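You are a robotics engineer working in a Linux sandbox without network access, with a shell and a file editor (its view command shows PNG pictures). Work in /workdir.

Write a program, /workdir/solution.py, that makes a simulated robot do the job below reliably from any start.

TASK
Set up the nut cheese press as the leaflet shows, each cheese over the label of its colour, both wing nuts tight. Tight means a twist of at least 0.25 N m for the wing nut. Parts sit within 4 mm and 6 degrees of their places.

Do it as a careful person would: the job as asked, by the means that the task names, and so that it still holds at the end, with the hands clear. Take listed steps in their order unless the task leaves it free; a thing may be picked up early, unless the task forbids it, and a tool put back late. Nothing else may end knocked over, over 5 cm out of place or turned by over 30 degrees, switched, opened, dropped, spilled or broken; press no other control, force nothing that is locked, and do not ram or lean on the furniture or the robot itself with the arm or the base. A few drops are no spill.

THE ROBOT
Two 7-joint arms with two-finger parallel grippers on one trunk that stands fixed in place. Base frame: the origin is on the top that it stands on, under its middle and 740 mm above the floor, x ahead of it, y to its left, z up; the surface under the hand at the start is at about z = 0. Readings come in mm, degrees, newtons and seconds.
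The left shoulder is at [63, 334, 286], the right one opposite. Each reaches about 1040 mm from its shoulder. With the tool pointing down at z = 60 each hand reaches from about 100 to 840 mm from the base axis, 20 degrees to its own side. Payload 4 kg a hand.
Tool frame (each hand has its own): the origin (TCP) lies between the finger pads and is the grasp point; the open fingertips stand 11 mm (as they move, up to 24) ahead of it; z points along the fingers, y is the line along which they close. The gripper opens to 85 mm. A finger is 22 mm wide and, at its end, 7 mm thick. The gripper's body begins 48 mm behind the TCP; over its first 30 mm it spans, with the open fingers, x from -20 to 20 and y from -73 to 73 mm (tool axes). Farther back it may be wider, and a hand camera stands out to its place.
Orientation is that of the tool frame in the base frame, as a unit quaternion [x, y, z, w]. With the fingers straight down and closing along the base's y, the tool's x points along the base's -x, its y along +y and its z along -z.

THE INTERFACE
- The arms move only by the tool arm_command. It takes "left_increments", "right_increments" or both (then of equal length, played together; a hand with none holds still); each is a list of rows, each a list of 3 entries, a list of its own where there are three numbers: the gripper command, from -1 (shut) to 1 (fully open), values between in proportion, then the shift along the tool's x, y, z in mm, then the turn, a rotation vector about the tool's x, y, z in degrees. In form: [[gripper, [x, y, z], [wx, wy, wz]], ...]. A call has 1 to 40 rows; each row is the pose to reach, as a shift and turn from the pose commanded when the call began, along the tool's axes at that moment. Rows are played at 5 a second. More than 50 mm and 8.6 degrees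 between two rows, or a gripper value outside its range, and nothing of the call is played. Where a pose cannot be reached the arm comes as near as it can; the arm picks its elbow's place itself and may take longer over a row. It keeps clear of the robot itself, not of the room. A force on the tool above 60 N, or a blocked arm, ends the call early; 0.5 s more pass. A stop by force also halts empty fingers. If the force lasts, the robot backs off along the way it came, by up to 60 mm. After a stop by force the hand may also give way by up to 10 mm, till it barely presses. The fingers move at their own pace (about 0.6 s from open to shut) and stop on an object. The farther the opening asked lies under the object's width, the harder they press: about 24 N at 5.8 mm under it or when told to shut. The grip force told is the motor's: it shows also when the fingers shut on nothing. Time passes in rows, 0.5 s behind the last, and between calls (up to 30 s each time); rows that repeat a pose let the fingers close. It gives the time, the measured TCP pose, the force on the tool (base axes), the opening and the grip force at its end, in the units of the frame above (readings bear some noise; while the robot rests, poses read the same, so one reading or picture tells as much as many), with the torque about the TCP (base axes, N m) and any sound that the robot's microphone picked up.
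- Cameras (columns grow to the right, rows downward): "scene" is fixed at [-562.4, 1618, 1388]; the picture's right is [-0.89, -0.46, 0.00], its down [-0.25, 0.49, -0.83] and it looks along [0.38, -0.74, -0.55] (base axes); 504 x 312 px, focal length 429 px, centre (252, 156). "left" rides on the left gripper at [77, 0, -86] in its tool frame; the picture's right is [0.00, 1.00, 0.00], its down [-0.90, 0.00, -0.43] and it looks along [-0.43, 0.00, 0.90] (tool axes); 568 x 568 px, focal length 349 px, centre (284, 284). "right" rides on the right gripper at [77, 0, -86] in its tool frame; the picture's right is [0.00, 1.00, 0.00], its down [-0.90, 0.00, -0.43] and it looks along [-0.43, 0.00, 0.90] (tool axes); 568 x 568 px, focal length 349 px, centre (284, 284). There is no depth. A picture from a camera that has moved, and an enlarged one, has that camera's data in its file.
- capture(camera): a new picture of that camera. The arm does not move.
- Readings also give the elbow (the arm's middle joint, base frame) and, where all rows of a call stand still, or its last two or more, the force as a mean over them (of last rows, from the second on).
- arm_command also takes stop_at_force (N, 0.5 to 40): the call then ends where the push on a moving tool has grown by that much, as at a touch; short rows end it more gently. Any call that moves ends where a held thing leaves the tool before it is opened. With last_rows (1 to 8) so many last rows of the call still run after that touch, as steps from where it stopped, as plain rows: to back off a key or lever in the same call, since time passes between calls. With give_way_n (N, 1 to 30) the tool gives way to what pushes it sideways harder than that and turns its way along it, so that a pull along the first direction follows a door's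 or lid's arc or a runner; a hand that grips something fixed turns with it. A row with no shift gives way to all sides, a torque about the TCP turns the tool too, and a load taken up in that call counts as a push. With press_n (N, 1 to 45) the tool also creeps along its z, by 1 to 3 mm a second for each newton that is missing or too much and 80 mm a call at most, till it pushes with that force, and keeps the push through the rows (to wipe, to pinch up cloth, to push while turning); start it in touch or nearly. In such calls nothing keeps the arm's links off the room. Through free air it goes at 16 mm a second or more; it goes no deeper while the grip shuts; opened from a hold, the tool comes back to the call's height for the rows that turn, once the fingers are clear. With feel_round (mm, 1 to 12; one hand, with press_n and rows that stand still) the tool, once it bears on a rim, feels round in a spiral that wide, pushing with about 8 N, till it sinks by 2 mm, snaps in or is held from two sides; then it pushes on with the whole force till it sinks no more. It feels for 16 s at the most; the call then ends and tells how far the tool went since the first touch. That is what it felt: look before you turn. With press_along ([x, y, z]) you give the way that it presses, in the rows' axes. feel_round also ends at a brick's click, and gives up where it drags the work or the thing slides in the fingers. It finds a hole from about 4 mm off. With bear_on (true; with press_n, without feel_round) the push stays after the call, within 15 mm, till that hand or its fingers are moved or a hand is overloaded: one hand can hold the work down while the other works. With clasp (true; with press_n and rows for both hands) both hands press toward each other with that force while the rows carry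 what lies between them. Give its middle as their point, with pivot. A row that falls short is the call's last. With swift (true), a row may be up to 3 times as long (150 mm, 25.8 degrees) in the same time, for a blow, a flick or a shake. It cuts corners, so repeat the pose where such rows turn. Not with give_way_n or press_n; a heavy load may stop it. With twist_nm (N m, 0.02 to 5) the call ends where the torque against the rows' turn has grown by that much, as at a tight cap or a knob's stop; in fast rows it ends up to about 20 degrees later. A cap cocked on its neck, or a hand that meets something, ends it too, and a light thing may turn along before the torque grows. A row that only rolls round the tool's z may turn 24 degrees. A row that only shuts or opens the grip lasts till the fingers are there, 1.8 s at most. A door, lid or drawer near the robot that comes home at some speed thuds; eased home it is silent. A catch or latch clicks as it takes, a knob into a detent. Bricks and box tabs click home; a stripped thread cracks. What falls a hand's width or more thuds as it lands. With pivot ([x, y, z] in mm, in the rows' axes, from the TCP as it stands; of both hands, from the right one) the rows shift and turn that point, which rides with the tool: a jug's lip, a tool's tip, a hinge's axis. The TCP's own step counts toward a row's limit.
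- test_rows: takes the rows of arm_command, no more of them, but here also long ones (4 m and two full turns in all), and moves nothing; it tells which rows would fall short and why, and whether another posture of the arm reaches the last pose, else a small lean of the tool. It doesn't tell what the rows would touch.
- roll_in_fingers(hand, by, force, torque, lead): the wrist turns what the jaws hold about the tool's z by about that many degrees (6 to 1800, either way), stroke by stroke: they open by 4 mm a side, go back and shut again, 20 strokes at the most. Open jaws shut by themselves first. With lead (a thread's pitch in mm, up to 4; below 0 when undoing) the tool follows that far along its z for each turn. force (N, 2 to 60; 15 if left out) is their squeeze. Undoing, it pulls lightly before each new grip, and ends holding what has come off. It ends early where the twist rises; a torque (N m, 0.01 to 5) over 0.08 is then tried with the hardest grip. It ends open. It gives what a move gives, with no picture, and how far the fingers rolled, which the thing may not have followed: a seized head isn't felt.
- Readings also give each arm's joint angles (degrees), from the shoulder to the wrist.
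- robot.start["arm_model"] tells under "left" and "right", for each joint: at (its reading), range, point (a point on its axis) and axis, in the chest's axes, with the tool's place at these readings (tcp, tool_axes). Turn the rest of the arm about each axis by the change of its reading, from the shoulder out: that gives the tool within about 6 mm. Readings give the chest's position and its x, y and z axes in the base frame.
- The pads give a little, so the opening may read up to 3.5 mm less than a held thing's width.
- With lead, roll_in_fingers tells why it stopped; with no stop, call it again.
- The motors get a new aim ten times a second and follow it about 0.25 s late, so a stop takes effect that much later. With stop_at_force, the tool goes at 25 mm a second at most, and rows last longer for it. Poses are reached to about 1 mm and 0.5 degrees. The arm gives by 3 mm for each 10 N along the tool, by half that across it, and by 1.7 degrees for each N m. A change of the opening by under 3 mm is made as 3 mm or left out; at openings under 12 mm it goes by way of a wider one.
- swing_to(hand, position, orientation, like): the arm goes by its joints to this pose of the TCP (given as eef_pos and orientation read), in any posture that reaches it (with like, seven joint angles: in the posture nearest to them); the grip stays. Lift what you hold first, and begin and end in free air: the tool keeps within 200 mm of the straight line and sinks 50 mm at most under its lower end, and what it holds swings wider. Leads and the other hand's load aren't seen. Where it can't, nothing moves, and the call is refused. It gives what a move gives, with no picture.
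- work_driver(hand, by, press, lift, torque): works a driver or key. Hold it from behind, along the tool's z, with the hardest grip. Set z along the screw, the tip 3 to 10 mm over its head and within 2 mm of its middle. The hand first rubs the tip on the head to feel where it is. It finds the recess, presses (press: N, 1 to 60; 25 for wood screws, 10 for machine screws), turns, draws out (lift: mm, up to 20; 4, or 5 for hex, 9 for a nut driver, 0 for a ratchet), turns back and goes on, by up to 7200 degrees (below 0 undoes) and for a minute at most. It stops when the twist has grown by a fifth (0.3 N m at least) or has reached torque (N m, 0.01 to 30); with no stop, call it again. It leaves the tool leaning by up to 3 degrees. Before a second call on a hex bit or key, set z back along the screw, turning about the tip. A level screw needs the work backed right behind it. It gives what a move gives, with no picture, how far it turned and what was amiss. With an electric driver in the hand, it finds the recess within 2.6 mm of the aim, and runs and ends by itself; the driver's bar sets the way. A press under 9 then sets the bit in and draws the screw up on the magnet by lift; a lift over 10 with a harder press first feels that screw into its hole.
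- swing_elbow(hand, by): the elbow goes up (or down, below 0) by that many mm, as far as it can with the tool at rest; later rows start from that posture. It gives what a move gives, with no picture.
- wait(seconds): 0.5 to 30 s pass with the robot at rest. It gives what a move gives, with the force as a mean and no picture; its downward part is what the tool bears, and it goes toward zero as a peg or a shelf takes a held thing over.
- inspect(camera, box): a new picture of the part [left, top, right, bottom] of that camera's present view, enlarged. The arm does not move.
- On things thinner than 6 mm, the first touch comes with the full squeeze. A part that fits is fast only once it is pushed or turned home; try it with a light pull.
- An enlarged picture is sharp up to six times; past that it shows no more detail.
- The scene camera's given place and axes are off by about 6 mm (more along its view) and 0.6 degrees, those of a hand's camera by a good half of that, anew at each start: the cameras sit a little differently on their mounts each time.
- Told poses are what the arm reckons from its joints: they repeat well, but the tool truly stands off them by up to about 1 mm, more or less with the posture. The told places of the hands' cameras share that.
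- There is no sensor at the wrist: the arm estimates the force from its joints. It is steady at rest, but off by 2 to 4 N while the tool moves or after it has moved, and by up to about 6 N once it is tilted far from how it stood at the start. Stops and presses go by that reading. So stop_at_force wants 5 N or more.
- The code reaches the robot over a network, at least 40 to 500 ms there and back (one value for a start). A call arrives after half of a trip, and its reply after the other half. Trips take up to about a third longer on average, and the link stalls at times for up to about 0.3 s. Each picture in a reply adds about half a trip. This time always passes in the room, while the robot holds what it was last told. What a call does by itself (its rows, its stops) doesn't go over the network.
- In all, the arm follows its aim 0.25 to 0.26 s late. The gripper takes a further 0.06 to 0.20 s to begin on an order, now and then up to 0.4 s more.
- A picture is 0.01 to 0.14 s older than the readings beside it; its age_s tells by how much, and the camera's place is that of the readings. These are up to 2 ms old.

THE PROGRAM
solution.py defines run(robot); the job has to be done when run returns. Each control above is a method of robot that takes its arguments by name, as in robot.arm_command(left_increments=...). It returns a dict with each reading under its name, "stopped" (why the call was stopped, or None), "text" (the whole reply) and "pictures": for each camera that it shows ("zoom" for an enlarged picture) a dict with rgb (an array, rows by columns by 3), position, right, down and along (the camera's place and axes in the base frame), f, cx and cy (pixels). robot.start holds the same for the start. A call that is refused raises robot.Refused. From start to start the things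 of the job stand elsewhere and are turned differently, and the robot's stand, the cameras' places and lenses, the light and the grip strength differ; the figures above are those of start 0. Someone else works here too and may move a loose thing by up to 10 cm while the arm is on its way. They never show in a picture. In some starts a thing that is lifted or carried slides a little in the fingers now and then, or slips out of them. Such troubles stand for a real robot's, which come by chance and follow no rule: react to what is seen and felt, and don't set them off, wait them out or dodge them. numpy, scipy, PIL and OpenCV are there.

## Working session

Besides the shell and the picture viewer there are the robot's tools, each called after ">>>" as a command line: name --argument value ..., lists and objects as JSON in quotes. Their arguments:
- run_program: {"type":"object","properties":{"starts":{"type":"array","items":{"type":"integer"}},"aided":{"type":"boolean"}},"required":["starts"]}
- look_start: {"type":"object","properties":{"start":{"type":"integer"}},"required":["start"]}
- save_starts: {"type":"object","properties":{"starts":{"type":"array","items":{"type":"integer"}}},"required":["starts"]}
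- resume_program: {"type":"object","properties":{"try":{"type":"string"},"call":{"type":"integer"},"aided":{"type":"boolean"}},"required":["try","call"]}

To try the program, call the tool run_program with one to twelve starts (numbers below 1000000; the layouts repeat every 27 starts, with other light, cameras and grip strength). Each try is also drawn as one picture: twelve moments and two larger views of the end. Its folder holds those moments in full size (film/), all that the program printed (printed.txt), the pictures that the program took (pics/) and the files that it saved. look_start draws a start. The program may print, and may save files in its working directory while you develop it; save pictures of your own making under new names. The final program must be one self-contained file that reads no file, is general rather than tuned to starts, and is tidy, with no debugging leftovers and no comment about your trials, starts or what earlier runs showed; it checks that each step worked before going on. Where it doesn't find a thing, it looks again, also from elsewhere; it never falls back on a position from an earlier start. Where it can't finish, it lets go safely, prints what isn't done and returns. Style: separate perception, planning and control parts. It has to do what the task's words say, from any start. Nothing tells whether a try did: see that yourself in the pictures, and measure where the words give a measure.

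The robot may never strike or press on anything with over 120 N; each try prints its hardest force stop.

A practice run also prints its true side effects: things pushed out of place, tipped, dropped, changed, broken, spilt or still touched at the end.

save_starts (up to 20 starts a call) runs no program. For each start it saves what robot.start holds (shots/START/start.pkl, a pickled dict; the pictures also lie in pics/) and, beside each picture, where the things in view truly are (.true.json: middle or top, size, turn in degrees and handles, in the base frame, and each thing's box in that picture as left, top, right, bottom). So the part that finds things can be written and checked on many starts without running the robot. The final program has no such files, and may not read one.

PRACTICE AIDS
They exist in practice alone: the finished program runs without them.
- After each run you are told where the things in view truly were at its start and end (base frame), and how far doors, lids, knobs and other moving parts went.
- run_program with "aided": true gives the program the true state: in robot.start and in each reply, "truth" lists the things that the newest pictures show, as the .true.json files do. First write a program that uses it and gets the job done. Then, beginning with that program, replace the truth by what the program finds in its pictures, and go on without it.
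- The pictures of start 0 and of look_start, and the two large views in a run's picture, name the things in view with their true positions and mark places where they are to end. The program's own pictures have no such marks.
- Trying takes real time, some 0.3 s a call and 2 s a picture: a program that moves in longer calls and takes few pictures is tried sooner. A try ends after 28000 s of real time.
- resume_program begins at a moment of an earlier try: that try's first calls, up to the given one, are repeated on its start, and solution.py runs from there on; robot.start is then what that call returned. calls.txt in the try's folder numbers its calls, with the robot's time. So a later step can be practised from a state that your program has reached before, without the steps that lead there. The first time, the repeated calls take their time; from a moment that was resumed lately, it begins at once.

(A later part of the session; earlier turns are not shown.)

>>> run_program --starts '[0,3,5,9,10,15,16,17]' --aided true

```text
start 0: the program ran to its end; ended at 452 s after 211 calls; force stops 0; side effects: none; picture: runs/010_start0/film.png
truly, at the start (base frame, mm): press slab middle [382.0, -23.0, 78.0], turned -97.0 degrees; drip pan middle [451.0, 273.0, 13.0], turned -89.0 degrees; drain plate middle [359.0, 356.0, 11.0], turned -89.0 degrees; cheese mould middle [272.0, 355.0, 28.0], turned -89.0 degrees; paprika nut cheese middle [270.0, -320.0, 16.0], turned -90.0 degrees; press plunger middle [348.0, -235.0, 24.0], turned -90.0 degrees; drain plate middle [361.0, 271.0, 11.0], turned -89.0 degrees; cheese mould middle [274.0, 270.0, 28.0], turned -89.0 degrees; plain nut cheese middle [270.0, -405.0, 16.0], turned -90.0 degrees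; press plunger middle [348.0, -320.0, 24.0], turned -90.0 degrees; drain plate middle [362.0, 186.0, 11.0], turned -89.0 degrees; cheese mould middle [275.0, 185.0, 28.0], turned -89.0 degrees; herb nut cheese middle [270.0, -235.0, 16.0], turned -90.0 degrees; press plunger middle [348.0, -405.0, 24.0], turned -90.0 degrees; press bar middle [536.0, -415.0, 14.0], turned 90.0 degrees; press spring middle [496.0, -100.0, 15.0], turned -166.0 degrees
truly, at the end (base frame, mm): press slab middle [382.0, -23.0, 78.0], turned -97.0 degrees; drip pan middle [383.0, -24.0, 28.0], turned -97.0 degrees; drain plate middle [392.0, 41.0, 30.0], turned -172.0 degrees; cheese mould middle [393.0, 40.0, 55.0], turned -112.0 degrees; drain plate middle [383.0, -25.0, 30.0], turned -97.0 degrees; cheese mould middle [384.0, -25.0, 55.0], turned -97.0 degrees; press plunger middle [385.0, -24.0, 81.0], turned -96.0 degrees; drain plate middle [375.0, -90.0, 30.0], turned -97.0 degrees; cheese mould middle [376.0, -90.0, 55.0], turned -97.0 degrees; press plunger middle [394.0, 40.0, 81.0], turned -97.0 degrees; press bar middle [536.0, -415.0, 14.0], turned 90.0 degrees; wing nut middle [418.0, -338.0, 15.0], turned -90.0 degrees; wing nut middle [418.0, -412.0, 15.0], turned -90.0 degrees; lid middle [665.0, -490.0, 126.0], turned -105.0 degrees; stoneware jar middle [665.0, -490.0, 61.0], turned -105.0 degrees; mould tray middle [366.0, 271.0, 7.0], turned -89.0 degrees
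Trying the bar again: the fingers have no room at the bar
Trying the bar again: the fingers have no room at the bar
Trying the bar again: the fingers have no room at the bar
Trying the bar again: the fingers have no room at the bar
Trying the bar again: the fingers have no room at the bar
Trying the bar again: the fingers have no room at the bar
Trying the bar again: the fingers have no room at the bar
Not done: the bar will not go into its place

start 3: the program ran to its end; ended at 760 s after 310 calls; force stops 0; side effects: none; picture: runs/010_start3/film.png
truly, at the start (base frame, mm): press slab middle [345.0, -20.0, 78.0], turned -90.0 degrees; drip pan middle [455.0, 280.0, 13.0], turned -90.0 degrees; drain plate middle [365.0, 365.0, 11.0], turned -90.0 degrees; cheese mould middle [278.0, 365.0, 28.0], turned -90.0 degrees; paprika nut cheese middle [267.0, -332.0, 16.0], turned -92.0 degrees; press plunger middle [347.0, -249.0, 24.0], turned -92.0 degrees; drain plate middle [365.0, 280.0, 11.0], turned -90.0 degrees; cheese mould middle [278.0, 280.0, 28.0], turned -90.0 degrees; plain nut cheese middle [264.0, -417.0, 16.0], turned -92.0 degrees; press plunger middle [344.0, -334.0, 24.0], turned -92.0 degrees; drain plate middle [365.0, 195.0, 11.0], turned -90.0 degrees; cheese mould middle [278.0, 195.0, 28.0], turned -90.0 degrees; herb nut cheese middle [269.0, -247.0, 16.0], turned -92.0 degrees; press plunger middle [342.0, -419.0, 24.0], turned -92.0 degrees; press bar middle [483.0, -410.0, 24.0], turned 101.0 degrees; press spring middle [474.0, -81.0, 15.0], turned -143.0 degrees
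truly, at the end (base frame, mm): press slab middle [254.0, -217.0, 78.0], turned 43.0 degrees; drip pan middle [254.0, -216.0, 28.0], turned 43.0 degrees; drain plate middle [205.0, -260.0, 30.0], turned 41.0 degrees; cheese mould middle [205.0, -261.0, 55.0], turned 27.0 degrees; press plunger middle [302.0, -173.0, 81.0], turned 41.0 degrees; drain plate middle [255.0, -216.0, 30.0], turned 46.0 degrees; cheese mould middle [254.0, -217.0, 55.0], turned 41.0 degrees; press plunger middle [254.0, -217.0, 81.0], turned 40.0 degrees; drain plate middle [303.0, -172.0, 30.0], turned -62.0 degrees; cheese mould middle [303.0, -173.0, 55.0], turned 42.0 degrees; press plunger middle [205.0, -260.0, 81.0], turned 41.0 degrees; press bar middle [253.0, -217.0, 109.0], turned -137.0 degrees; press spring middle [338.0, -139.0, 132.0], turned -11.0 degrees; press spring middle [168.0, -295.0, 132.0], turned 34.0 degrees; wing nut middle [339.0, -138.0, 158.0], turned -85.0 degrees; wing nut middle [482.0, -490.0, 15.0], turned -87.0 degrees
Trying the drain plate again: stopped in row 16 (left hand): the held thing left the tool; the commanded pose is now the measured one
Trying the wing nut again: the wing nut is not where it was
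Trying the wing nut again: the fingers have no room at the wing nut
Trying the wing nut again: the fingers have no room at the wing nut
Trying the wing nut again: the fingers have no room at the wing nut
Trying the wing nut again: the fingers have no room at the wing nut
Trying the wing nut again: the fingers have no room at the wing nut
Trying the wing nut again: the fingers have no room at the wing nut
Not done: the wing nut will not go into its place

start 5: the program ran to its end; ended at 1176 s after 443 calls; force stops 0; side effects: none; picture: runs/010_start5/film.png
truly, at the start (base frame, mm): press slab middle [352.0, -22.0, 78.0], turned -92.0 degrees; drip pan middle [432.0, 289.0, 13.0], turned -87.0 degrees; drain plate middle [337.0, 369.0, 11.0], turned -87.0 degrees; cheese mould middle [251.0, 364.0, 28.0], turned -87.0 degrees; paprika nut cheese middle [265.0, -328.0, 16.0], turned -92.0 degrees; press plunger middle [346.0, -246.0, 24.0], turned -92.0 degrees; drain plate middle [342.0, 284.0, 11.0], turned -87.0 degrees; cheese mould middle [256.0, 279.0, 28.0], turned -87.0 degrees; plain nut cheese middle [261.0, -413.0, 16.0], turned -92.0 degrees; press plunger middle [343.0, -331.0, 24.0], turned -92.0 degrees; drain plate middle [347.0, 199.0, 11.0], turned -87.0 degrees; cheese mould middle [260.0, 194.0, 28.0], turned -87.0 degrees; herb nut cheese middle [269.0, -243.0, 16.0], turned -92.0 degrees; press plunger middle [339.0, -416.0, 24.0], turned -92.0 degrees; press bar middle [475.0, -337.0, 24.0], turned -92.0 degrees; press spring middle [456.0, -77.0, 15.0], turned -168.0 degrees
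truly, at the end (base frame, mm): press slab middle [265.0, -228.0, 78.0], turned 48.0 degrees; drip pan middle [264.0, -227.0, 28.0], turned 48.0 degrees; drain plate middle [219.0, -276.0, 30.0], turned 51.0 degrees; cheese mould middle [219.0, -277.0, 55.0], turned -9.0 degrees; press plunger middle [306.0, -180.0, 81.0], turned 45.0 degrees; drain plate middle [263.0, -227.0, 30.0], turned 51.0 degrees; cheese mould middle [263.0, -228.0, 55.0], turned 36.0 degrees; press plunger middle [262.0, -229.0, 81.0], turned 45.0 degrees; cheese mould middle [307.0, -179.0, 55.0], turned 66.0 degrees; press plunger middle [219.0, -278.0, 81.0], turned 46.0 degrees; press bar middle [264.0, -229.0, 109.0], turned 48.0 degrees; press spring middle [187.0, -315.0, 132.0], turned 46.0 degrees; wing nut middle [342.0, -142.0, 158.0], turned -86.0 degrees; wing nut middle [365.0, 199.0, 15.0], turned -91.0 degrees; mould tray middle [347.0, 284.0, 7.0], turned -87.0 degrees; cheese tray middle [431.0, -420.0, 8.0], turned -75.0 degrees
Trying the cheese again: the cheese is not where it was
Trying the wing nut again: the wing nut is not where it was
Trying the wing nut again: the fingers have no room at the wing nut
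Trying the wing nut again: the wing nut does not catch the thread
Trying the wing nut again: the fingers have no room at the wing nut
Trying the wing nut again: the fingers have no room at the wing nut
Trying the wing nut again: the wing nut does not catch the thread
Trying the wing nut again: the wing nut does not catch the thread
Not done: the wing nut will not go into its place

start 9: the program ran to its end; ended at 545 s after 251 calls; force stops 0; side effects: none; picture: runs/010_start9/film.png
truly, at the start (base frame, mm): press slab middle [349.0, -15.0, 78.0], turned -90.0 degrees; drip pan middle [433.0, 274.0, 13.0], turned -89.0 degrees; drain plate middle [342.0, 358.0, 11.0], turned -89.0 degrees; cheese mould middle [255.0, 357.0, 28.0], turned -89.0 degrees; paprika nut cheese middle [268.0, -325.0, 16.0], turned -89.0 degrees; press plunger middle [344.0, -238.0, 24.0], turned -89.0 degrees; drain plate middle [343.0, 273.0, 11.0], turned -89.0 degrees; cheese mould middle [256.0, 272.0, 28.0], turned -89.0 degrees; plain nut cheese middle [270.0, -410.0, 16.0], turned -89.0 degrees; press plunger middle [346.0, -323.0, 24.0], turned -89.0 degrees; drain plate middle [344.0, 188.0, 11.0], turned -89.0 degrees; cheese mould middle [257.0, 187.0, 28.0], turned -89.0 degrees; herb nut cheese middle [266.0, -240.0, 16.0], turned -89.0 degrees; press plunger middle [348.0, -408.0, 24.0], turned -89.0 degrees; press bar middle [507.0, -380.0, 24.0], turned 69.0 degrees; press spring middle [485.0, -59.0, 15.0], turned -44.0 degrees
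truly, at the end (base frame, mm): press slab middle [349.0, -15.0, 78.0], turned -90.0 degrees; drip pan middle [350.0, -15.0, 28.0], turned -90.0 degrees; drain plate middle [349.0, 51.0, 30.0], turned -90.0 degrees; cheese mould middle [349.0, 50.0, 55.0], turned -135.0 degrees; press plunger middle [351.0, -84.0, 81.0], turned -94.0 degrees; drain plate middle [349.0, -15.0, 30.0], turned -104.0 degrees; cheese mould middle [349.0, -16.0, 55.0], turned -90.0 degrees; press plunger middle [349.0, -15.0, 81.0], turned -88.0 degrees; drain plate middle [350.0, -82.0, 30.0], turned -104.0 degrees; cheese mould middle [350.0, -83.0, 55.0], turned -95.0 degrees; press plunger middle [350.0, 49.0, 81.0], turned -103.0 degrees; press bar middle [347.0, -14.0, 147.0], turned 89.0 degrees; press spring middle [485.0, -59.0, 15.0], turned -44.0 degrees; press spring middle [415.0, -272.0, 19.0], turned -89.0 degrees; wing nut middle [416.0, -339.0, 15.0], turned -89.0 degrees; wing nut middle [418.0, -413.0, 15.0], turned -89.0 degrees
Trying the bar again: the fingers have no room at the bar
Not done: I have lost the bar

start 10: the program ran to its end; ended at 924 s after 333 calls; force stops 0; side effects: none; picture: runs/010_start10/film.png
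truly, at the start (base frame, mm): press slab middle [373.0, -34.0, 78.0], turned -89.0 degrees; drip pan middle [454.0, 305.0, 13.0], turned -89.0 degrees; drain plate middle [362.0, 389.0, 11.0], turned -89.0 degrees; cheese mould middle [275.0, 387.0, 28.0], turned -89.0 degrees; paprika nut cheese middle [270.0, -320.0, 16.0], turned -90.0 degrees; press plunger middle [348.0, -235.0, 24.0], turned -90.0 degrees; drain plate middle [364.0, 304.0, 11.0], turned -89.0 degrees; cheese mould middle [277.0, 302.0, 28.0], turned -89.0 degrees; plain nut cheese middle [270.0, -405.0, 16.0], turned -90.0 degrees; press plunger middle [348.0, -320.0, 24.0], turned -90.0 degrees; drain plate middle [365.0, 219.0, 11.0], turned -89.0 degrees; cheese mould middle [278.0, 217.0, 28.0], turned -89.0 degrees; herb nut cheese middle [270.0, -235.0, 16.0], turned -90.0 degrees; press plunger middle [348.0, -405.0, 24.0], turned -90.0 degrees; press bar middle [480.0, -320.0, 24.0], turned -90.0 degrees; press spring middle [490.0, 38.0, 15.0], turned -109.0 degrees
truly, at the end (base frame, mm): press slab middle [295.0, -241.0, 78.0], turned 53.0 degrees; drip pan middle [296.0, -240.0, 28.0], turned 53.0 degrees; drain plate middle [256.0, -294.0, 30.0], turned 40.0 degrees; cheese mould middle [255.0, -295.0, 55.0], turned 38.0 degrees; press plunger middle [334.0, -189.0, 81.0], turned 52.0 degrees; drain plate middle [295.0, -240.0, 30.0], turned 54.0 degrees; cheese mould middle [295.0, -241.0, 55.0], turned 68.0 degrees; press plunger middle [295.0, -241.0, 81.0], turned 52.0 degrees; drain plate middle [335.0, -188.0, 30.0], turned -51.0 degrees; cheese mould middle [334.0, -189.0, 55.0], turned 123.0 degrees; press plunger middle [256.0, -295.0, 81.0], turned 56.0 degrees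; press bar middle [296.0, -241.0, 109.0], turned 53.0 degrees; press spring middle [225.0, -333.0, 132.0], turned -1.0 degrees; press spring middle [366.0, -149.0, 132.0], turned 25.0 degrees; wing nut middle [366.0, -149.0, 158.0], turned -88.0 degrees; mould tray middle [369.0, 304.0, 7.0], turned -89.0 degrees
Trying the bar again: stopped in row 7 (right hand): the held thing left the tool; the commanded pose is now the measured one
Trying the spring again: stopped in row 6 (right hand): the held thing left the tool; the commanded pose is now the measured one
Trying the wing nut again: the wing nut is not where it was
Trying the wing nut again: the wing nut slipped out
Trying the wing nut again: the fingers have no room at the wing nut
Trying the wing nut again: the fingers have no room at the wing nut
Trying the wing nut again: the fingers have no room at the wing nut
Trying the wing nut again: the fingers have no room at the wing nut
Trying the wing nut again: the fingers have no room at the wing nut
Not done: the wing nut will not go into its place

start 15: the program ran to its end; ended at 210 s after 63 calls; force stops 0; side effects: pr pan is still touched; picture: runs/010_start15/film.png
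truly, at the start (base frame, mm): press slab middle [345.0, -20.0, 78.0], turned -90.0 degrees; drip pan middle [455.0, 280.0, 13.0], turned -90.0 degrees; drain plate middle [365.0, 365.0, 11.0], turned -90.0 degrees; cheese mould middle [278.0, 365.0, 28.0], turned -90.0 degrees; paprika nut cheese middle [270.0, -320.0, 16.0], turned -90.0 degrees; press plunger middle [348.0, -235.0, 24.0], turned -90.0 degrees; drain plate middle [365.0, 280.0, 11.0], turned -90.0 degrees; cheese mould middle [278.0, 280.0, 28.0], turned -90.0 degrees; plain nut cheese middle [270.0, -405.0, 16.0], turned -90.0 degrees; press plunger middle [348.0, -320.0, 24.0], turned -90.0 degrees; drain plate middle [365.0, 195.0, 11.0], turned -90.0 degrees; cheese mould middle [278.0, 195.0, 28.0], turned -90.0 degrees; herb nut cheese middle [270.0, -235.0, 16.0], turned -90.0 degrees; press plunger middle [348.0, -405.0, 24.0], turned -90.0 degrees; press bar middle [480.0, -320.0, 24.0], turned -90.0 degrees; press spring middle [433.0, -93.0, 15.0], turned 101.0 degrees
truly, at the end (base frame, mm): press slab middle [345.0, -20.0, 78.0], turned -90.0 degrees; drip pan middle [352.0, -62.0, 98.0], turned -85.0 degrees; drain plate middle [365.0, 365.0, 11.0], turned -90.0 degrees; cheese mould middle [278.0, 365.0, 28.0], turned -90.0 degrees; paprika nut cheese middle [270.0, -320.0, 16.0], turned -90.0 degrees; press plunger middle [348.0, -235.0, 24.0], turned -90.0 degrees; drain plate middle [365.0, 280.0, 11.0], turned -90.0 degrees; cheese mould middle [278.0, 280.0, 28.0], turned -90.0 degrees; plain nut cheese middle [270.0, -405.0, 16.0], turned -90.0 degrees; press plunger middle [348.0, -320.0, 24.0], turned -90.0 degrees; drain plate middle [365.0, 195.0, 11.0], turned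 -90.0 degrees; cheese mould middle [278.0, 195.0, 28.0], turned -90.0 degrees; herb nut cheese middle [270.0, -235.0, 16.0], turned -90.0 degrees; press plunger middle [348.0, -405.0, 24.0], turned -90.0 degrees; press bar middle [480.0, -320.0, 24.0], turned -90.0 degrees; press spring middle [418.0, -270.0, 19.0], turned -90.0 degrees
Trying the drip pan again: stopped in row 19 (left hand): the held thing left the tool; the commanded pose is now the measured one
Trying the drip pan again: the drip pan does not go in
Not done: I find no place for the drip pan

start 16: the program ran to its end; ended at 754 s after 311 calls; force stops 0; side effects: pr nut1 is still touched; picture: runs/010_start16/film.png
truly, at the start (base frame, mm): press slab middle [375.0, -20.0, 78.0], turned -90.0 degrees; drip pan middle [450.0, 322.0, 13.0], turned -89.0 degrees; drain plate middle [359.0, 406.0, 11.0], turned -89.0 degrees; cheese mould middle [272.0, 404.0, 28.0], turned -89.0 degrees; paprika nut cheese middle [270.0, -320.0, 16.0], turned -90.0 degrees; press plunger middle [348.0, -235.0, 24.0], turned -90.0 degrees; drain plate middle [360.0, 321.0, 11.0], turned -89.0 degrees; cheese mould middle [273.0, 319.0, 28.0], turned -89.0 degrees; plain nut cheese middle [270.0, -405.0, 16.0], turned -90.0 degrees; press plunger middle [348.0, -320.0, 24.0], turned -90.0 degrees; drain plate middle [361.0, 236.0, 11.0], turned -89.0 degrees; cheese mould middle [274.0, 234.0, 28.0], turned -89.0 degrees; herb nut cheese middle [270.0, -235.0, 16.0], turned -90.0 degrees; press plunger middle [348.0, -405.0, 24.0], turned -90.0 degrees; press bar middle [481.0, -287.0, 24.0], turned -96.0 degrees; press spring middle [490.0, 93.0, 15.0], turned -150.0 degrees
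truly, at the end (base frame, mm): press slab middle [286.0, -216.0, 78.0], turned 43.0 degrees; drip pan middle [286.0, -216.0, 28.0], turned 43.0 degrees; drain plate middle [237.0, -261.0, 30.0], turned 30.0 degrees; cheese mould middle [238.0, -260.0, 55.0], turned -49.0 degrees; drain plate middle [285.0, -215.0, 30.0], turned 45.0 degrees; cheese mould middle [286.0, -215.0, 55.0], turned 56.0 degrees; drain plate middle [335.0, -170.0, 30.0], turned 10.0 degrees; cheese mould middle [335.0, -169.0, 55.0], turned 117.0 degrees; press spring middle [201.0, -294.0, 132.0], turned -1.0 degrees; wing nut middle [372.0, 98.0, 13.0], turned 144.0 degrees; mould tray middle [365.0, 321.0, 7.0], turned -89.0 degrees; kitchen roll middle [660.0, 370.0, 115.0], turned -120.0 degrees; leaflet middle [636.0, -15.0, 133.0], turned -89.0 degrees
Trying the drain plate again: stopped in row 13 (left hand): the held thing left the tool; the commanded pose is now the measured one
Trying the wing nut again: the wing nut is not where it was
Trying the wing nut again: the wing nut does not catch the thread
Not done: I find no place for the wing nut

start 17: the program ran to its end; ended at 868 s after 362 calls; force stops 0; side effects: pr nut1 is still touched; picture: runs/010_start17/film.png
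truly, at the start (base frame, mm): press slab middle [345.0, -20.0, 78.0], turned -90.0 degrees; drip pan middle [443.0, 289.0, 13.0], turned -88.0 degrees; drain plate middle [350.0, 370.0, 11.0], turned -88.0 degrees; cheese mould middle [263.0, 367.0, 28.0], turned -88.0 degrees; paprika nut cheese middle [267.0, -326.0, 16.0], turned -90.0 degrees; press plunger middle [345.0, -241.0, 24.0], turned -90.0 degrees; drain plate middle [353.0, 285.0, 11.0], turned -88.0 degrees; cheese mould middle [266.0, 282.0, 28.0], turned -88.0 degrees; plain nut cheese middle [266.0, -411.0, 16.0], turned -90.0 degrees; press plunger middle [345.0, -326.0, 24.0], turned -90.0 degrees; drain plate middle [356.0, 201.0, 11.0], turned -88.0 degrees; cheese mould middle [270.0, 197.0, 28.0], turned -88.0 degrees; herb nut cheese middle [267.0, -241.0, 16.0], turned -90.0 degrees; press plunger middle [344.0, -411.0, 24.0], turned -90.0 degrees; press bar middle [477.0, -327.0, 24.0], turned -90.0 degrees; press spring middle [456.0, -31.0, 15.0], turned 44.0 degrees
truly, at the end (base frame, mm): press slab middle [267.0, -230.0, 78.0], turned 52.0 degrees; drip pan middle [266.0, -231.0, 28.0], turned 52.0 degrees; drain plate middle [226.0, -284.0, 30.0], turned 68.0 degrees; cheese mould middle [226.0, -285.0, 55.0], turned 25.0 degrees; press plunger middle [308.0, -180.0, 81.0], turned 51.0 degrees; drain plate middle [266.0, -231.0, 30.0], turned 54.0 degrees; cheese mould middle [266.0, -232.0, 55.0], turned 83.0 degrees; press plunger middle [266.0, -231.0, 81.0], turned 52.0 degrees; drain plate middle [307.0, -179.0, 30.0], turned 40.0 degrees; cheese mould middle [308.0, -180.0, 55.0], turned 52.0 degrees; press plunger middle [225.0, -285.0, 81.0], turned 51.0 degrees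; press bar middle [267.0, -231.0, 109.0], turned 52.0 degrees; wing nut middle [338.0, -139.0, 158.0], turned -85.0 degrees; wing nut middle [338.0, 100.0, 15.0], turned 146.0 degrees; mould tray middle [358.0, 286.0, 7.0], turned -88.0 degrees; kitchen roll middle [660.0, 370.0, 115.0], turned -120.0 degrees
Trying the wing nut again: the wing nut is not where it was
Trying the wing nut again: the wing nut does not catch the thread
Trying the wing nut again: the fingers have no room at the wing nut
Trying the wing nut again: the wing nut does not catch the thread
Not done: I find no place for the wing nut
```

View /workdir/runs/010_start3/film.png

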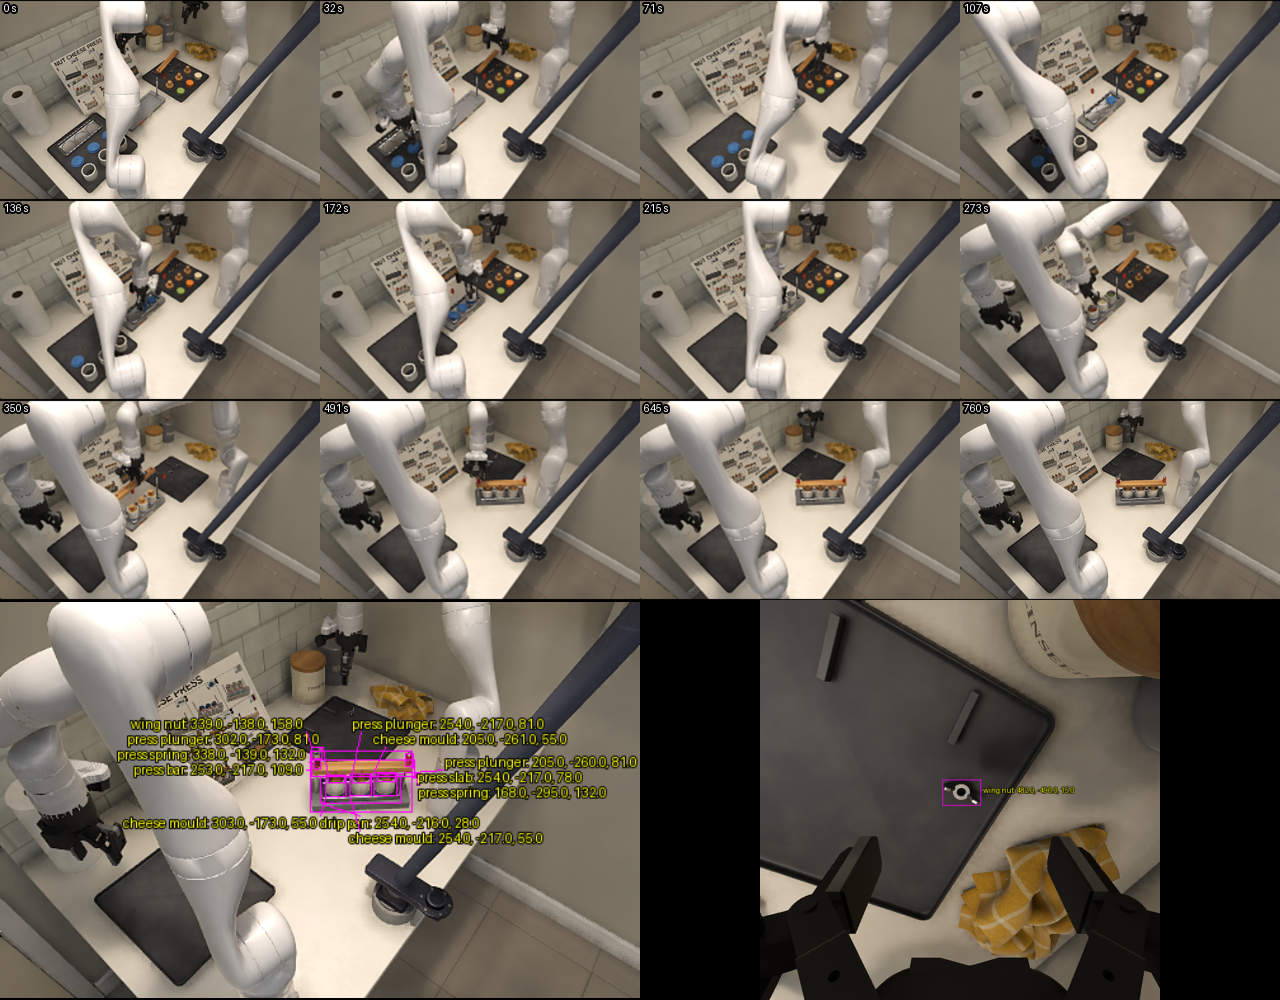

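```bash
cd /workdir && awk '/===== wing nut/{f=1} f' runs/010_start3/log.txt | cut -c1-260 | head -90
```

```text
#221 ===== wing nut
#221 grasp wing nut 2.18 [ 414.17 -354.43   31.32  268.96   -0.      0.  ]
#222    r t=405.4 n=15 [ 415.8 -354.3   89.9  269.2    0.2    0.2] e [ 1.63  0.13 -1.42] [0.2 0.2 0.2] w 34.40 0.10 F [-0.1 -0.6  2.4] Tz 0.18 sw -7 q7 82 
#223 follow wing nut 0.66 [ 414.35 -354.4     4.  ] [0.18 0.03 0.  ] 
#224    r t=406.9 n=1 [ 414.3 -353.6   57.5  269.2    0.2    0.2] e [-0.05  0.8   0.18] [0.2 0.2 0.4] w 34.40 0.10 F [-0.9  0.1  2.4] Tz 0.32 sw -7 q7 81 
#225    r t=408.8 n=6 [ 414.1 -355.    31.   269.2    0.2    0.2] e [-0.3   0.2  -0.15] [0.2 0.2 0.4] w 34.40 0.00 F [-0.4  0.2  3.1] Tz 0.22 sw -7 q7 79 stop_at_force
#226    r t=410.0 n=1 [ 414.1 -354.9   30.9  269.2    0.2    0.2] e [-0.3   0.3  -0.25] [0.2 0.2 0.4] w 17.20 28.00 F [-0.4  0.6  2.7] Tz 0.25 sw -7 q7 79 
#227    r t=417.7 n=28 [ 329.5 -136.6  204.9  124.7   -0.1    0.1] e [-0.45  0.27  0.56] [-0.1  0.3  0.4] w 17.20 28.60 F [-0.5 -0.4  0.7] Tz 0.20 sw 11 q7 -77 
#228 held wing nut 0.60 [0.71 0.07 1.01] [-0.    0.24 -0.14] 
#228 rod 0.58 [-0.99 -1.04  0.  ]
#229    r t=419.4 n=1 [ 344.9 -135.9  197.7  124.7    0.1    0.1] e [-0.43  0.39  0.86] [0.1 0.3 0.4] w 17.20 28.50 F [-2.1  2.3  1.4] Tz 0.10 sw 13 q7 -74 
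#230    r t=420.2 n=1 [ 344.6 -137.2  188.2  124.6    0.1    0.1] e [-0.73 -0.71  0.65] [0.1 0.3 0.3] w 17.20 27.40 F [0.  1.6 2. ] Tz 0.29 sw 13 q7 -73 
#230 entry [ 0.3   1.1  -6.59] -34.15
#231    r t=421.8 n=3 [ 344.8 -135.2  180.4  124.7    0.2    0. ] e [-0.83  0.18  1.44] [0.2 0.3 0.4] w 17.20 28.00 F [-0.4  2.   2.4] Tz 0.12 sw 13 q7 -72 stop_at_force stopped in row 3 (right hand): the force on the tool changed by as much as was asked; the 
#231 seat wing nut [ 0.07 -0.95  1.21] [-0.4  2.   2.4]
#232    r t=427.1 n=12 [ 339.4 -137.2  178.5  303.    -0.3    0.7] e [-5.4 -2.  -1.9] [-0.2  0.9 -1.3] w 25.20 27.70 F [-11.5  -0.6   3.6] Tz -0.86 sw -0 q7 90 press_n
#233    r t=432.4 n=12 [ 339.1 -138.3  177.6  125.1   -0.1    0.6] e [-0.3 -1.1 -0.9] [ 0.2 -0.1  2. ] w 17.60 27.60 F [-7.8 -5.6  3.2] Tz 0.13 sw 9 q7 -76 press_n twist_nm
#234    r t=434.1 n=6 [ 339.1 -138.3  177.6  125.2   -0.1    0.6] e [ 0.  0. -6.] [ 0.  -0.   0.2] w 17.60 27.70 F [0.6 0.3 1.5] Tz 0.16 sw 9 q7 -76 stop_at_force stopped in row 6 (right hand): the force on the tool changed by as much as was asked; the command
#234 tug -1.70 0.00
#235    r t=434.9 n=1 [ 339.1 -138.3  177.6  125.1   -0.1    0.6] e [0. 0. 0.] [-0. -0.  0.] w 17.60 28.20 F [0.6 0.3 1.8] Tz 0.17 sw 9 q7 -76 
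#236    r t=438.5 n=9 [ 340.3 -138.4  177.7  305.    -0.1    0.6] e [ 1.2 -0.1  0.1] [-0.  -0.  -0.1] w 52.40 0.00 F [1.3 0.1 1.5] Tz 0.23 sw -68 q7 29 
#237 elbow -10.29
#238    r t=443.1 n=1 [ 339.  -138.   177.6  305.1   -0.     0.4] e [-0.1  0.3  0. ] [ 0.  -0.2 -0. ] w 17.60 28.40 F [ 0.9 -0.8  0.4] Tz 0.15 sw -10 q7 80 
#239    r t=446.4 n=13 [ 339.1 -138.1  177.1  124.2    0.1    0.4] e [0.01 0.2  0.13] [ 0.2 -0.2 -0.1] w 17.60 28.00 F [-0.9 -1.4  1.1] Tz 0.14 sw 29 q7 -55 twist_nm
#240    r t=449.8 n=9 [ 339.8 -138.3  177.   304.6    0.1    0.1] e [0.71 0.   0.03] [ 0.1 -0.5  0.3] w 52.40 0.00 F [-0.8  1.1  2.1] Tz 0.14 sw -31 q7 56 
#241 elbow -4.46
#242    r t=453.8 n=1 [ 339.1 -138.   177.2  304.2   -0.1    0.6] e [0.01 0.3  0.23] [ 0.   0.  -0.1] w 17.60 27.40 F [-1.   0.6  1. ] Tz 0.12 sw -4 q7 86 
#243    r t=456.9 n=12 [ 339.  -138.1  176.5  124.1   -0.     0.4] e [-0.09  0.2   0.15] [ 0.1 -0.2 -0.2] w 17.60 27.60 F [-0.3 -1.2  2.5] Tz 0.01 sw 38 q7 -47 twist_nm
#244    r t=460.5 n=9 [ 339.1 -138.1  176.3  304.5   -0.2    0.4] e [ 0.01  0.2  -0.05] [-0.1 -0.2  0.2] w 52.40 0.10 F [-0.6  0.8  1.3] Tz 0.13 sw -23 q7 64 
#245 elbow -11.30
#246    r t=463.4 n=1 [ 339.  -138.   176.4  304.3   -0.2    0.4] e [-0.09  0.3   0.05] [-0.1 -0.2  0. ] w 17.60 27.10 F [-0.6  1.4  1.3] Tz 0.22 sw -11 q7 78 
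#247    r t=466.5 n=12 [ 339.  -138.   175.9  124.3    0.1    0.5] e [-0.08  0.3   0.18] [ 0.2 -0.1  0. ] w 17.60 27.50 F [-0.1 -0.9 -0.2] Tz 0.13 sw 37 q7 -48 twist_nm
#248    r t=470.1 n=9 [ 339.4 -138.5  175.9  304.4   -0.2    0.4] e [ 0.32 -0.2   0.18] [-0.1 -0.2  0.1] w 52.40 0.00 F [ 0.9 -0.7  0.9] Tz 0.26 sw -25 q7 62 
#249 elbow -13.61
#250    r t=472.9 n=1 [ 339.2 -138.2  175.9  304.3   -0.2    0.4] e [0.12 0.1  0.18] [-0.1 -0.2  0. ] w 17.60 28.00 F [-1.4 -0.8  0.6] Tz 0.14 sw -14 q7 75 
#251    r t=475.9 n=12 [ 338.7 -137.7  175.2  123.9    0.2    0.3] e [-0.38  0.6   0.1 ] [ 0.3 -0.3 -0.3] w 17.60 27.60 F [-2.5  1.3  1.4] Tz 0.16 sw 34 q7 -50 twist_nm
#252    r t=479.4 n=9 [ 339.2 -137.8  175.1  304.5    0.     0.3] e [0.12 0.5  0.  ] [ 0.1 -0.3  0.2] w 52.40 0.00 F [-1.1  1.3  0.7] Tz 0.16 sw -26 q7 60 
#253 elbow -7.06
#254    r t=483.0 n=1 [ 339.  -138.   174.9  304.2   -0.1    0.2] e [-0.08  0.3  -0.2 ] [-0.1 -0.4 -0.1] w 17.60 27.60 F [-0.5  0.1  0.2] Tz 0.19 sw -7 q7 82 
#255    r t=486.1 n=12 [ 339.1 -137.9  174.4  124.2    0.1    0.5] e [ 0.03  0.41 -0.07] [ 0.2 -0.1 -0.1] w 17.60 27.50 F [-1.3 -0.3  2. ] Tz 0.12 sw 38 q7 -47 twist_nm
#256    r t=489.6 n=9 [ 339.6 -138.3  174.7  304.5   -0.2    0.4] e [0.53 0.01 0.23] [-0.1 -0.2  0.2] w 52.80 0.10 F [0.3 0.8 1.2] Tz 0.18 sw -23 q7 64 
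#257 elbow -12.02
#258    r t=492.7 n=1 [ 339.5 -138.3  174.7  304.1   -0.1    0.5] e [0.43 0.01 0.23] [-0.1 -0.1 -0.2] w 17.60 27.70 F [-0.5  0.1  1.3] Tz 0.13 sw -12 q7 76 
#259    r t=495.7 n=12 [ 339.1 -137.8  174.1  124.2    0.1    0.5] e [0.04 0.51 0.25] [ 0.2 -0.1 -0.1] w 17.60 27.50 F [-2.5  0.6  2.2] Tz 0.19 sw 36 q7 -48 twist_nm
#260    r t=499.2 n=9 [ 339.9 -138.8  174.   304.5    0.1    0.4] e [ 0.84 -0.49  0.15] [ 0.2 -0.2  0.2] w 52.40 0.10 F [1.1 0.1 2.4] Tz 0.14 sw -25 q7 62 
#261 elbow -16.14
#262    r t=502.0 n=1 [ 339.3 -138.4  174.   304.2   -0.1    0.5] e [ 0.24 -0.09  0.15] [-0.  -0.1 -0.1] w 17.60 27.50 F [0.3 0.  1.5] Tz 0.20 sw -16 q7 72 
#263    r t=505.1 n=12 [ 338.9 -137.9  173.3  124.1    0.2    0.4] e [-0.16  0.41  0.08] [ 0.3 -0.2 -0.2] w 17.60 27.80 F [-3.6  1.3  1.8] Tz 0.16 sw 30 q7 -54 twist_nm
#264    r t=508.7 n=9 [ 339.7 -138.5  172.9  304.2   -0.     0.2] e [ 0.64 -0.19 -0.32] [ 0.  -0.4 -0.1] w 52.40 0.20 F [-0.8  0.4  1.1] Tz 0.10 sw -30 q7 56 
#265 elbow -2.97
#266    r t=512.7 n=1 [ 339.1 -138.4  173.2  304.1   -0.1    0.2] e [ 0.04 -0.09 -0.02] [-0.1 -0.4 -0.2] w 17.60 27.50 F [ 0.7 -0.2  1. ] Tz 0.26 sw -3 q7 87 
#267    r t=515.9 n=12 [ 338.9 -137.9  172.8  124.2    0.1    0.5] e [-0.15  0.41  0.2 ] [ 0.2 -0.1 -0.1] w 17.60 28.20 F [-2.9  1.9  1.2] Tz 0.23 sw 41 q7 -44 twist_nm
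#268    r t=519.1 n=9 [ 339.7 -138.3  173.3  304.5    0.1    0.6] e [0.65 0.01 0.7 ] [0.2 0.  0.2] w 52.80 0.10 F [0.  0.9 1.2] Tz 0.09 sw -22 q7 65 
#269 elbow -11.02
#270    r t=522.0 n=1 [ 339.2 -137.9  172.8  304.2    0.     0.8] e [0.15 0.41 0.2 ] [ 0.1  0.2 -0.1] w 17.60 27.50 F [ 0.8 -0.5  1.5] Tz 0.10 sw -11 q7 78 
#271    r t=525.1 n=12 [ 339.  -137.9  172.3  123.9   -0.     0.4] e [-0.04  0.41  0.33] [ 0.1 -0.2 -0.3] w 17.60 27.40 F [-0.3 -0.9  2.2] Tz 0.17 sw 35 q7 -50 twist_nm
#272    r t=526.9 n=4 [ 338.8 -138.1  227.9  124.5    0.     0.3] e [-0.24  0.21  0.93] [ 0.1 -0.3  0.2] w 52.80 0.10 F [-0.5  1.  -0.5] Tz 0.08 sw 33 q7 -56 
#272 ===== wing nut
#272 grasp wing nut 1.87 [ 412.15 -428.32   31.32   88.35    0.     -0.  ]
#273    r t=530.1 n=12 [ 412.  -428.4   91.6   88.4   -0.1    0.2] e [-0.15 -0.08  0.28] [-0.1  0.2  0. ] w 33.60 0.00 F [-0.3 -1.   2.4] Tz 0.21 sw 36 q7 -27 
#274 elbow 4.27
#275 follow wing nut 0.03 [ 413.92 -429.26    4.  ] [ 1.77 -0.94  0.  ] 
#275 MISHAP the wing nut is not where it was
#276    r t=534.2 n=2 [ 412.5 -427.9  121.7   88.4   -0.2    0. ] e [0.35 0.42 0.38] [-0.2  0.   0. ] w 33.60 0.00 F [0.4 0.4 0.8] Tz 0.15 sw 4 q7 -68 
#277    r t=536.1 n=3 [ 412.  -452.9  155.6   90.2   -0.2   -0.2] e [-0.15  0.42  0.68] [-0.2 -0.2  0.2] w 85.20 0.00 F [0.2 0.6 0.7] Tz 0.15 sw 4 q7 -64 
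#279    r t=540.1 n=16 [ 434.1 -416.2  155.6  210.3   -0.2   -0.1] e [ 0.3  -0.38  0.68] [-0.2 -0.1  0.3] w 85.20 0.00 F [0.1 0.1 0.4] Tz 0.14 sw -7 q7 35 
#280 fallen wing nut 2 0.58 [ 481.6  -490.38   14.56] 0.28 2.73 level 0.45 [ 481.12 -490.17   17.32]
#280 fallen wing nut 2 0.23 [ 414.72 -540.78   20.63] 10.54 -8.43 level 0.19 [ 415.7  -539.8    10.77]
#280 fallen wing nut 2 0.15 [ 487.93 -505.59   12.08] 12.88 0.38 level 0.13 [ 487.91 -504.93   10.77]
#280 fallen wing nut 2 0.16 [ 487.86 -475.35   11.64] 10.78 13.57 level 0.13 [ 487.42 -474.13   23.77]
#280 fallen wing nut 2 0.20 [ 520.29 -337.05   11.88] 5.58 12.19 level 0.18 [ 519.87 -339.14   23.77]
#280 fallen wing nut 2 0.09 [ 290.58 -412.78   12.89] 6.65 2.83 level 0.08 [ 291.81 -412.08   14.77]
#280 fallen wing nut 2 0.36 [ 300.14 -541.81    9.99] 108.22 -1.46 level 0.29 [ 298.71 -538.95    8.63]
#280 fallen wing nut 2 0.35 [ 292.89 -386.87    7.01] 111.49 6.76 level 0.19 [ 292.25 -384.19   12.63]
#280 fallen wing nut 2 0.23 [ 308.99 -539.86    8.29] 89.35 0.54 level 0.24 [ 309.27 -540.11    8.63]
#280 fallen wing nut 2 0.24 [ 360.85 -538.28    5.12] 98.63 3.58 level 0.20 [ 361.62 -534.99    8.63]
#280 fallen wing nut 2 0.14 [ 292.69 -524.54   14.08] 94.66 -5.27 level 0.15 [ 290.14 -529.28    8.63]
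#280 fallen wing nut 2 0.19 [ 294.19 -428.09    7.96] 101.68 4.75 level 0.13 [ 294.1  -430.13   12.63]
#280 fallen wing nut 12 0.58 [ 481.59 -490.38   14.62] 0.64 2.58 level 0.46 [ 481.04 -490.48   17.32]
#280 fallen wing nut 12 0.27 [ 484.68 -475.85   43.2 ] 16.49 -17.99 level 0.15 [ 487.67 -473.95   23.77]
#280 fallen wing nut 12 0.23 [ 333.92 -454.64  154.93] 18.81 -137.92 level 0.02 [ 335.03 -454.56   14.77]
#280 fallen wing nut 12 0.23 [ 378.09 -426.46  179.47] 6.56 -163.78 level 0.02 [ 378.51 -420.37   14.77]
#280 fallen wing nut 12 0.13 [ 304.19 -326.22   34.46] 2.88 -19.26 level 0.11 [ 303.93 -324.69   14.77]
#280 fallen wing nut 12 0.16 [ 363.36 -324.61  111.46] 8.06 -95.56 level 0.03 [ 363.65 -324.3    14.77]
#280 fallen wing nut 12 0.30 [ 300.08 -542.08   13.85] 83.98 -3.97 level 0.28 [ 300.53 -538.49    8.63]
#280 fallen wing nut 12 0.30 [ 296.67 -387.73   13.63] 112.54 -1.43 level 0.17 [ 295.37 -390.41   12.63]
#280 fallen wing nut 12 0.31 [ 500.91 -522.6   122.85] 100.26 -114.14 level 0.16 [ 496.88 -526.21    8.63]
#280 fallen wing nut 12 0.35 [ 319.55 -306.35   88.33] 91.66 -75.52 level 0.04 [ 318.89 -308.65   12.63]
#280 fallen wing nut 12 0.28 [ 311.89 -527.     31.28] 108.29 -22.18 level 0.16 [ 307.89 -530.42    8.63]
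#280 fallen wing nut 12 0.26 [ 335.77 -362.24  130.08] 80.41 -115.66 level 0.02 [ 338.32 -359.85   12.63]
```

```bash
cd /workdir && for s in 5 10 16 17; do echo START $s; awk '/===== wing nut/{f=1} f' runs/010_start$s/log.txt | cut -c1-200 | sed -n '8,19p'; done
```

```text
START 5
#220    r t=407.6 n=27 [ 332.4 -139.2  204.8  123.8    0.    -0.2] e [-0.16 -0.43  0.29] [ 0.2 -0.2  0.2] w 17.20 41.30 F [0.7 0.1 1.9] Tz 0.07 sw 47 q7 -43 
#221 elbow 10.23
#222 held wing nut 0.69 [-0.32  0.17 -0.62] [-0.   -0.11  0.62] 
#222 rod 0.53 [-1.72  0.2   0.  ]
#223    r t=411.8 n=1 [ 348.  -137.9  195.6  123.8    0.2   -0.1] e [ 0.86 -0.74  0.11] [ 0.3 -0.1  0.2] w 17.20 40.90 F [0.4 0.3 2. ] Tz -0.08 sw 12 q7 -74 
#224    r t=412.6 n=1 [ 345.6 -137.5  187.4  123.8    0.1   -0.1] e [-0.72 -0.44  0.63] [ 0.2 -0.1  0.2] w 17.20 41.20 F [ 1.1 -0.5  1.3] Tz 0.20 sw 13 q7 -74 
#224 entry [ 1.6  -0.25 -7.32] -36.46
#225    r t=414.0 n=4 [ 347.3 -137.7  180.9  123.8    0.    -0.2] e [-0.62 -0.4   3.45] [ 0.2 -0.2  0.2] w 17.20 40.60 F [1.5 0.2 1.5] Tz 0.06 sw 13 q7 -73 stop_at_force stopped in row 4 (right hand):
#225 seat wing nut [-0.14 -0.02 -0.82] [1.5 0.2 1.5]
#226    r t=419.3 n=12 [ 342.6 -140.5  179.7  302.    -0.5    0.5] e [-4.7 -2.8 -1.2] [-0.4  0.5 -1.6] w 19.60 41.00 F [-8.7 -3.9  2.5] Tz -0.94 sw -0 q7 89 press_n
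#227    r t=424.5 n=12 [ 342.9 -142.   178.9  124.3   -0.3    0.6] e [ 0.3 -1.5 -0.8] [0.2 0.1 2.3] w 17.60 41.00 F [-6.8 -9.9  6.4] Tz -0.07 sw 9 q7 -77 press_n twist_nm
#228    r t=426.2 n=6 [ 342.8 -142.   178.9  124.5   -0.4    0.6] e [-0.1  0.  -6. ] [-0.1  0.1  0.2] w 17.60 40.20 F [ 1.3 -0.9  2. ] Tz -0.05 sw 9 q7 -77 stop_at_force stopped in row 5 (right hand):
START 10
#230    r t=480.5 n=1 [ 418.4 -339.3   31.6  269.8    0.2   -0.1] e [ 0.44  0.17 -0.15] [ 0.2 -0.1 -0.3] w 17.30 45.10 F [-2.  -0.8 -0.6] Tz 0.13 sw -12 q7 66 
#231    r t=488.5 n=28 [ 358.1 -149.7  204.7  119.8   -0.3    0. ] e [ 0.29  0.63 -0.38] [-0.   0.1  0.2] w 17.30 44.50 F [-1.1 -0.9 -0.9] Tz 0.04 sw 8 q7 -81 
#232 held wing nut 0.64 [ 0.49  0.14 -0.13] [-0.    0.34  0.76] 
#232 rod 0.55 [-0.06 -0.47  0.  ]
#233    r t=490.9 n=1 [ 373.7 -151.   196.7  119.8   -0.2    0.1] e [ 0.18  0.07 -0.65] [0.1 0.2 0.2] w 17.30 44.70 F [-2.  -0.6 -0.7] Tz 0.02 sw 10 q7 -78 
#234    r t=491.9 n=1 [ 374.1 -150.4  188.7  119.8   -0.2    0.1] e [0.41 0.13 0.07] [0.1 0.2 0.2] w 17.30 44.70 F [-1.  -0.6 -0.3] Tz 0.02 sw 10 q7 -77 
#234 entry [-0.24 -0.06 -7.53] -30.23
#235    r t=493.6 n=4 [ 373.8 -149.8  181.   119.8   -0.2    0.1] e [0.35 0.8  1.9 ] [0.1 0.2 0.2] w 17.30 44.70 F [-2.5  0.   2.9] Tz 0.02 sw 11 q7 -76 stop_at_force
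#235 seat wing nut [ 0.06 -0.66  0.17] [-2.5  0.   2.9]
#236    r t=499.1 n=12 [ 368.2 -152.4  180.5  297.7   -0.1    0.9] e [-5.6 -2.6 -0.5] [ 0.1  0.9 -1.9] w 18.40 44.50 F [-12.4  -3.7   2.2] Tz -0.78 sw -3 q7 86 press_n
#237    r t=504.6 n=12 [ 367.3 -151.5  179.2  119.7   -0.     0.7] e [-0.9  0.9 -1.3] [ 0.2 -0.2  2. ] w 17.70 44.60 F [-11.3  -2.1   2.7] Tz 0.05 sw 8 q7 -79 press_n twist_nm
#238    r t=506.7 n=6 [ 369.9 -152.8  179.2  119.7   -0.2    0.6] e [ 2.6 -1.3 -6. ] [-0.2 -0.   0. ] w 17.70 44.40 F [ 2.5 -1.1 -2.6] Tz 0.04 sw 8 q7 -79 stop_at_force stopped in row 6 (right hand): 
START 16
#217    r t=443.6 n=28 [ 360.5 -136.4  203.8  122.    -0.     0.2] e [ 0.41  0.05 -0.73] [-0.1  0.   0.2] w 17.20 39.10 F [1.2 0.2 0.4] Tz 0.05 sw 47 q7 -44 
#218 elbow 8.58
#219 held wing nut 0.64 [-0.55 -0.44 -2.81] [-0.    0.15 -0.29] 
#219 rod 0.55 [-0.44  1.1   0.  ]
#220    r t=448.6 n=1 [ 375.5 -135.6  194.   121.8    0.     0.3] e [ 0.57 -0.36 -0.23] [-0.   0.1  0.1] w 17.20 39.20 F [-0.8  0.5 -1.3] Tz -0.04 sw 10 q7 -77 
#221    r t=449.6 n=1 [ 375.6 -135.4  184.5  121.8   -0.     0.2] e [ 0.43 -0.27 -0.42] [-0.1  0.   0.1] w 17.20 39.10 F [0.  0.  1.2] Tz 0.12 sw 10 q7 -76 
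#221 entry [ 0.1  -0.07 -6.6 ] -31.00
#222    r t=451.0 n=3 [ 375.5 -135.2  182.1  121.8   -0.     0.2] e [ 0.23 -0.    5.78] [-0.1  0.   0.1] w 17.20 39.20 F [-0.3  1.  -0.1] Tz 0.25 sw 10 q7 -76 stop_at_force stopped in row 3 (right han
#222 seat wing nut [ 0.2  -0.27 -4.2 ] [-0.3  1.  -0.1]
#223    r t=456.5 n=12 [ 367.1 -139.5  178.4  299.3   -0.7    1.3] e [-8.4 -4.3 -3.7] [-0.7  1.2 -2.4] w 18.90 39.00 F [-17.1  -3.6   6.8] Tz -1.32 sw -5 q7 84 press_n
#224    r t=462.0 n=12 [ 371.  -137.3  177.3  121.8   -0.1    0.6] e [ 3.9  2.2 -1.1] [ 0.6 -0.7  2.5] w 17.70 38.50 F [-10.3  -2.7   7.1] Tz 0.09 sw 8 q7 -79 press_n twist_nm
#225    r t=464.1 n=6 [ 370.9 -137.3  177.3  122.    -0.1    0.6] e [-0.1  0.  -6. ] [ 0.  -0.   0.2] w 17.70 39.00 F [-1.4  1.   1.5] Tz 0.09 sw 8 q7 -79 stop_at_force stopped in row 6 (right hand): 
START 17
#213    r t=391.1 n=27 [ 327.5 -136.7  204.9  124.8   -0.2    0.1] e [-1.    0.21  0.54] [ 0.1 -0.1  0.5] w 17.10 44.10 F [ 0.9 -0.3 -0.9] Tz 0.04 sw 49 q7 -42  head pan, tilt: [2.9, 63.5]
#214 elbow 13.10
#215 held wing nut 0.57 [-0.73 -0.45 -2.26] [ 0.    0.47 -1.62] 
#215 rod 0.59 [-1.29  1.18  0.  ]
#216    r t=395.0 n=1 [ 343.2 -135.4  193.2  124.5   -0.1    0.2] e [-1.   -0.13 -0.3 ] [0.2 0.  0.1] w 17.10 43.90 F [-0.8 -0.8 -1.8] Tz 0.01 sw 16 q7 -70  head pan, tilt: [2.9, 63.5]
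#217    r t=395.8 n=1 [ 343.5 -135.4  185.7  124.5   -0.1    0.1] e [-0.86 -0.04  0.36] [ 0.2 -0.1  0.1] w 17.10 43.80 F [0.6 0.2 0.3] Tz 0.08 sw 16 q7 -70  head pan, tilt: [2.9, 63.5]
#217 entry [-0.2  -0.12 -7.46] -32.96
#218    r t=397.3 n=4 [ 343.8 -136.7  180.1  124.3   -0.3    0. ] e [-0.36 -1.22  4.22] [ 0.1 -0.2 -0. ] w 17.10 43.90 F [ 0.6 -0.3  2.4] Tz 0.04 sw 16 q7 -69 stop_at_force head pan, tilt: [2.9, 63.5]
#218 seat wing nut [-0.52  1.25 -1.86] [ 0.6 -0.3  2.4]
#219    r t=402.6 n=12 [ 337.8 -139.1  178.4  302.9   -0.5    0.4] e [-6.  -2.4 -1.7] [-0.2  0.2 -1.5] w 18.20 44.30 F [-10.2  -6.1   2.4] Tz -0.93 sw 1 q7 91 press_n head pan, tilt: [2.9, 63.5]
#220    r t=407.9 n=12 [ 338.2 -138.8  177.6  124.7   -0.5    0.8] e [ 0.4  0.3 -0.8] [0.1 0.4 1.8] w 17.50 44.10 F [-10.9  -7.9   4.9] Tz 0.03 sw 11 q7 -75 press_n twist_nm head pan, tilt: [2.9, 63.5
#221    r t=409.6 n=6 [ 338.1 -138.8  177.6  124.8   -0.5    0.8] e [-0.1  0.  -6. ] [0.  0.  0.1] w 17.50 43.60 F [-0.5 -0.8 -0.7] Tz 0.01 sw 11 q7 -75 stop_at_force head pan, tilt: [2.9, 63.5] stopp
```

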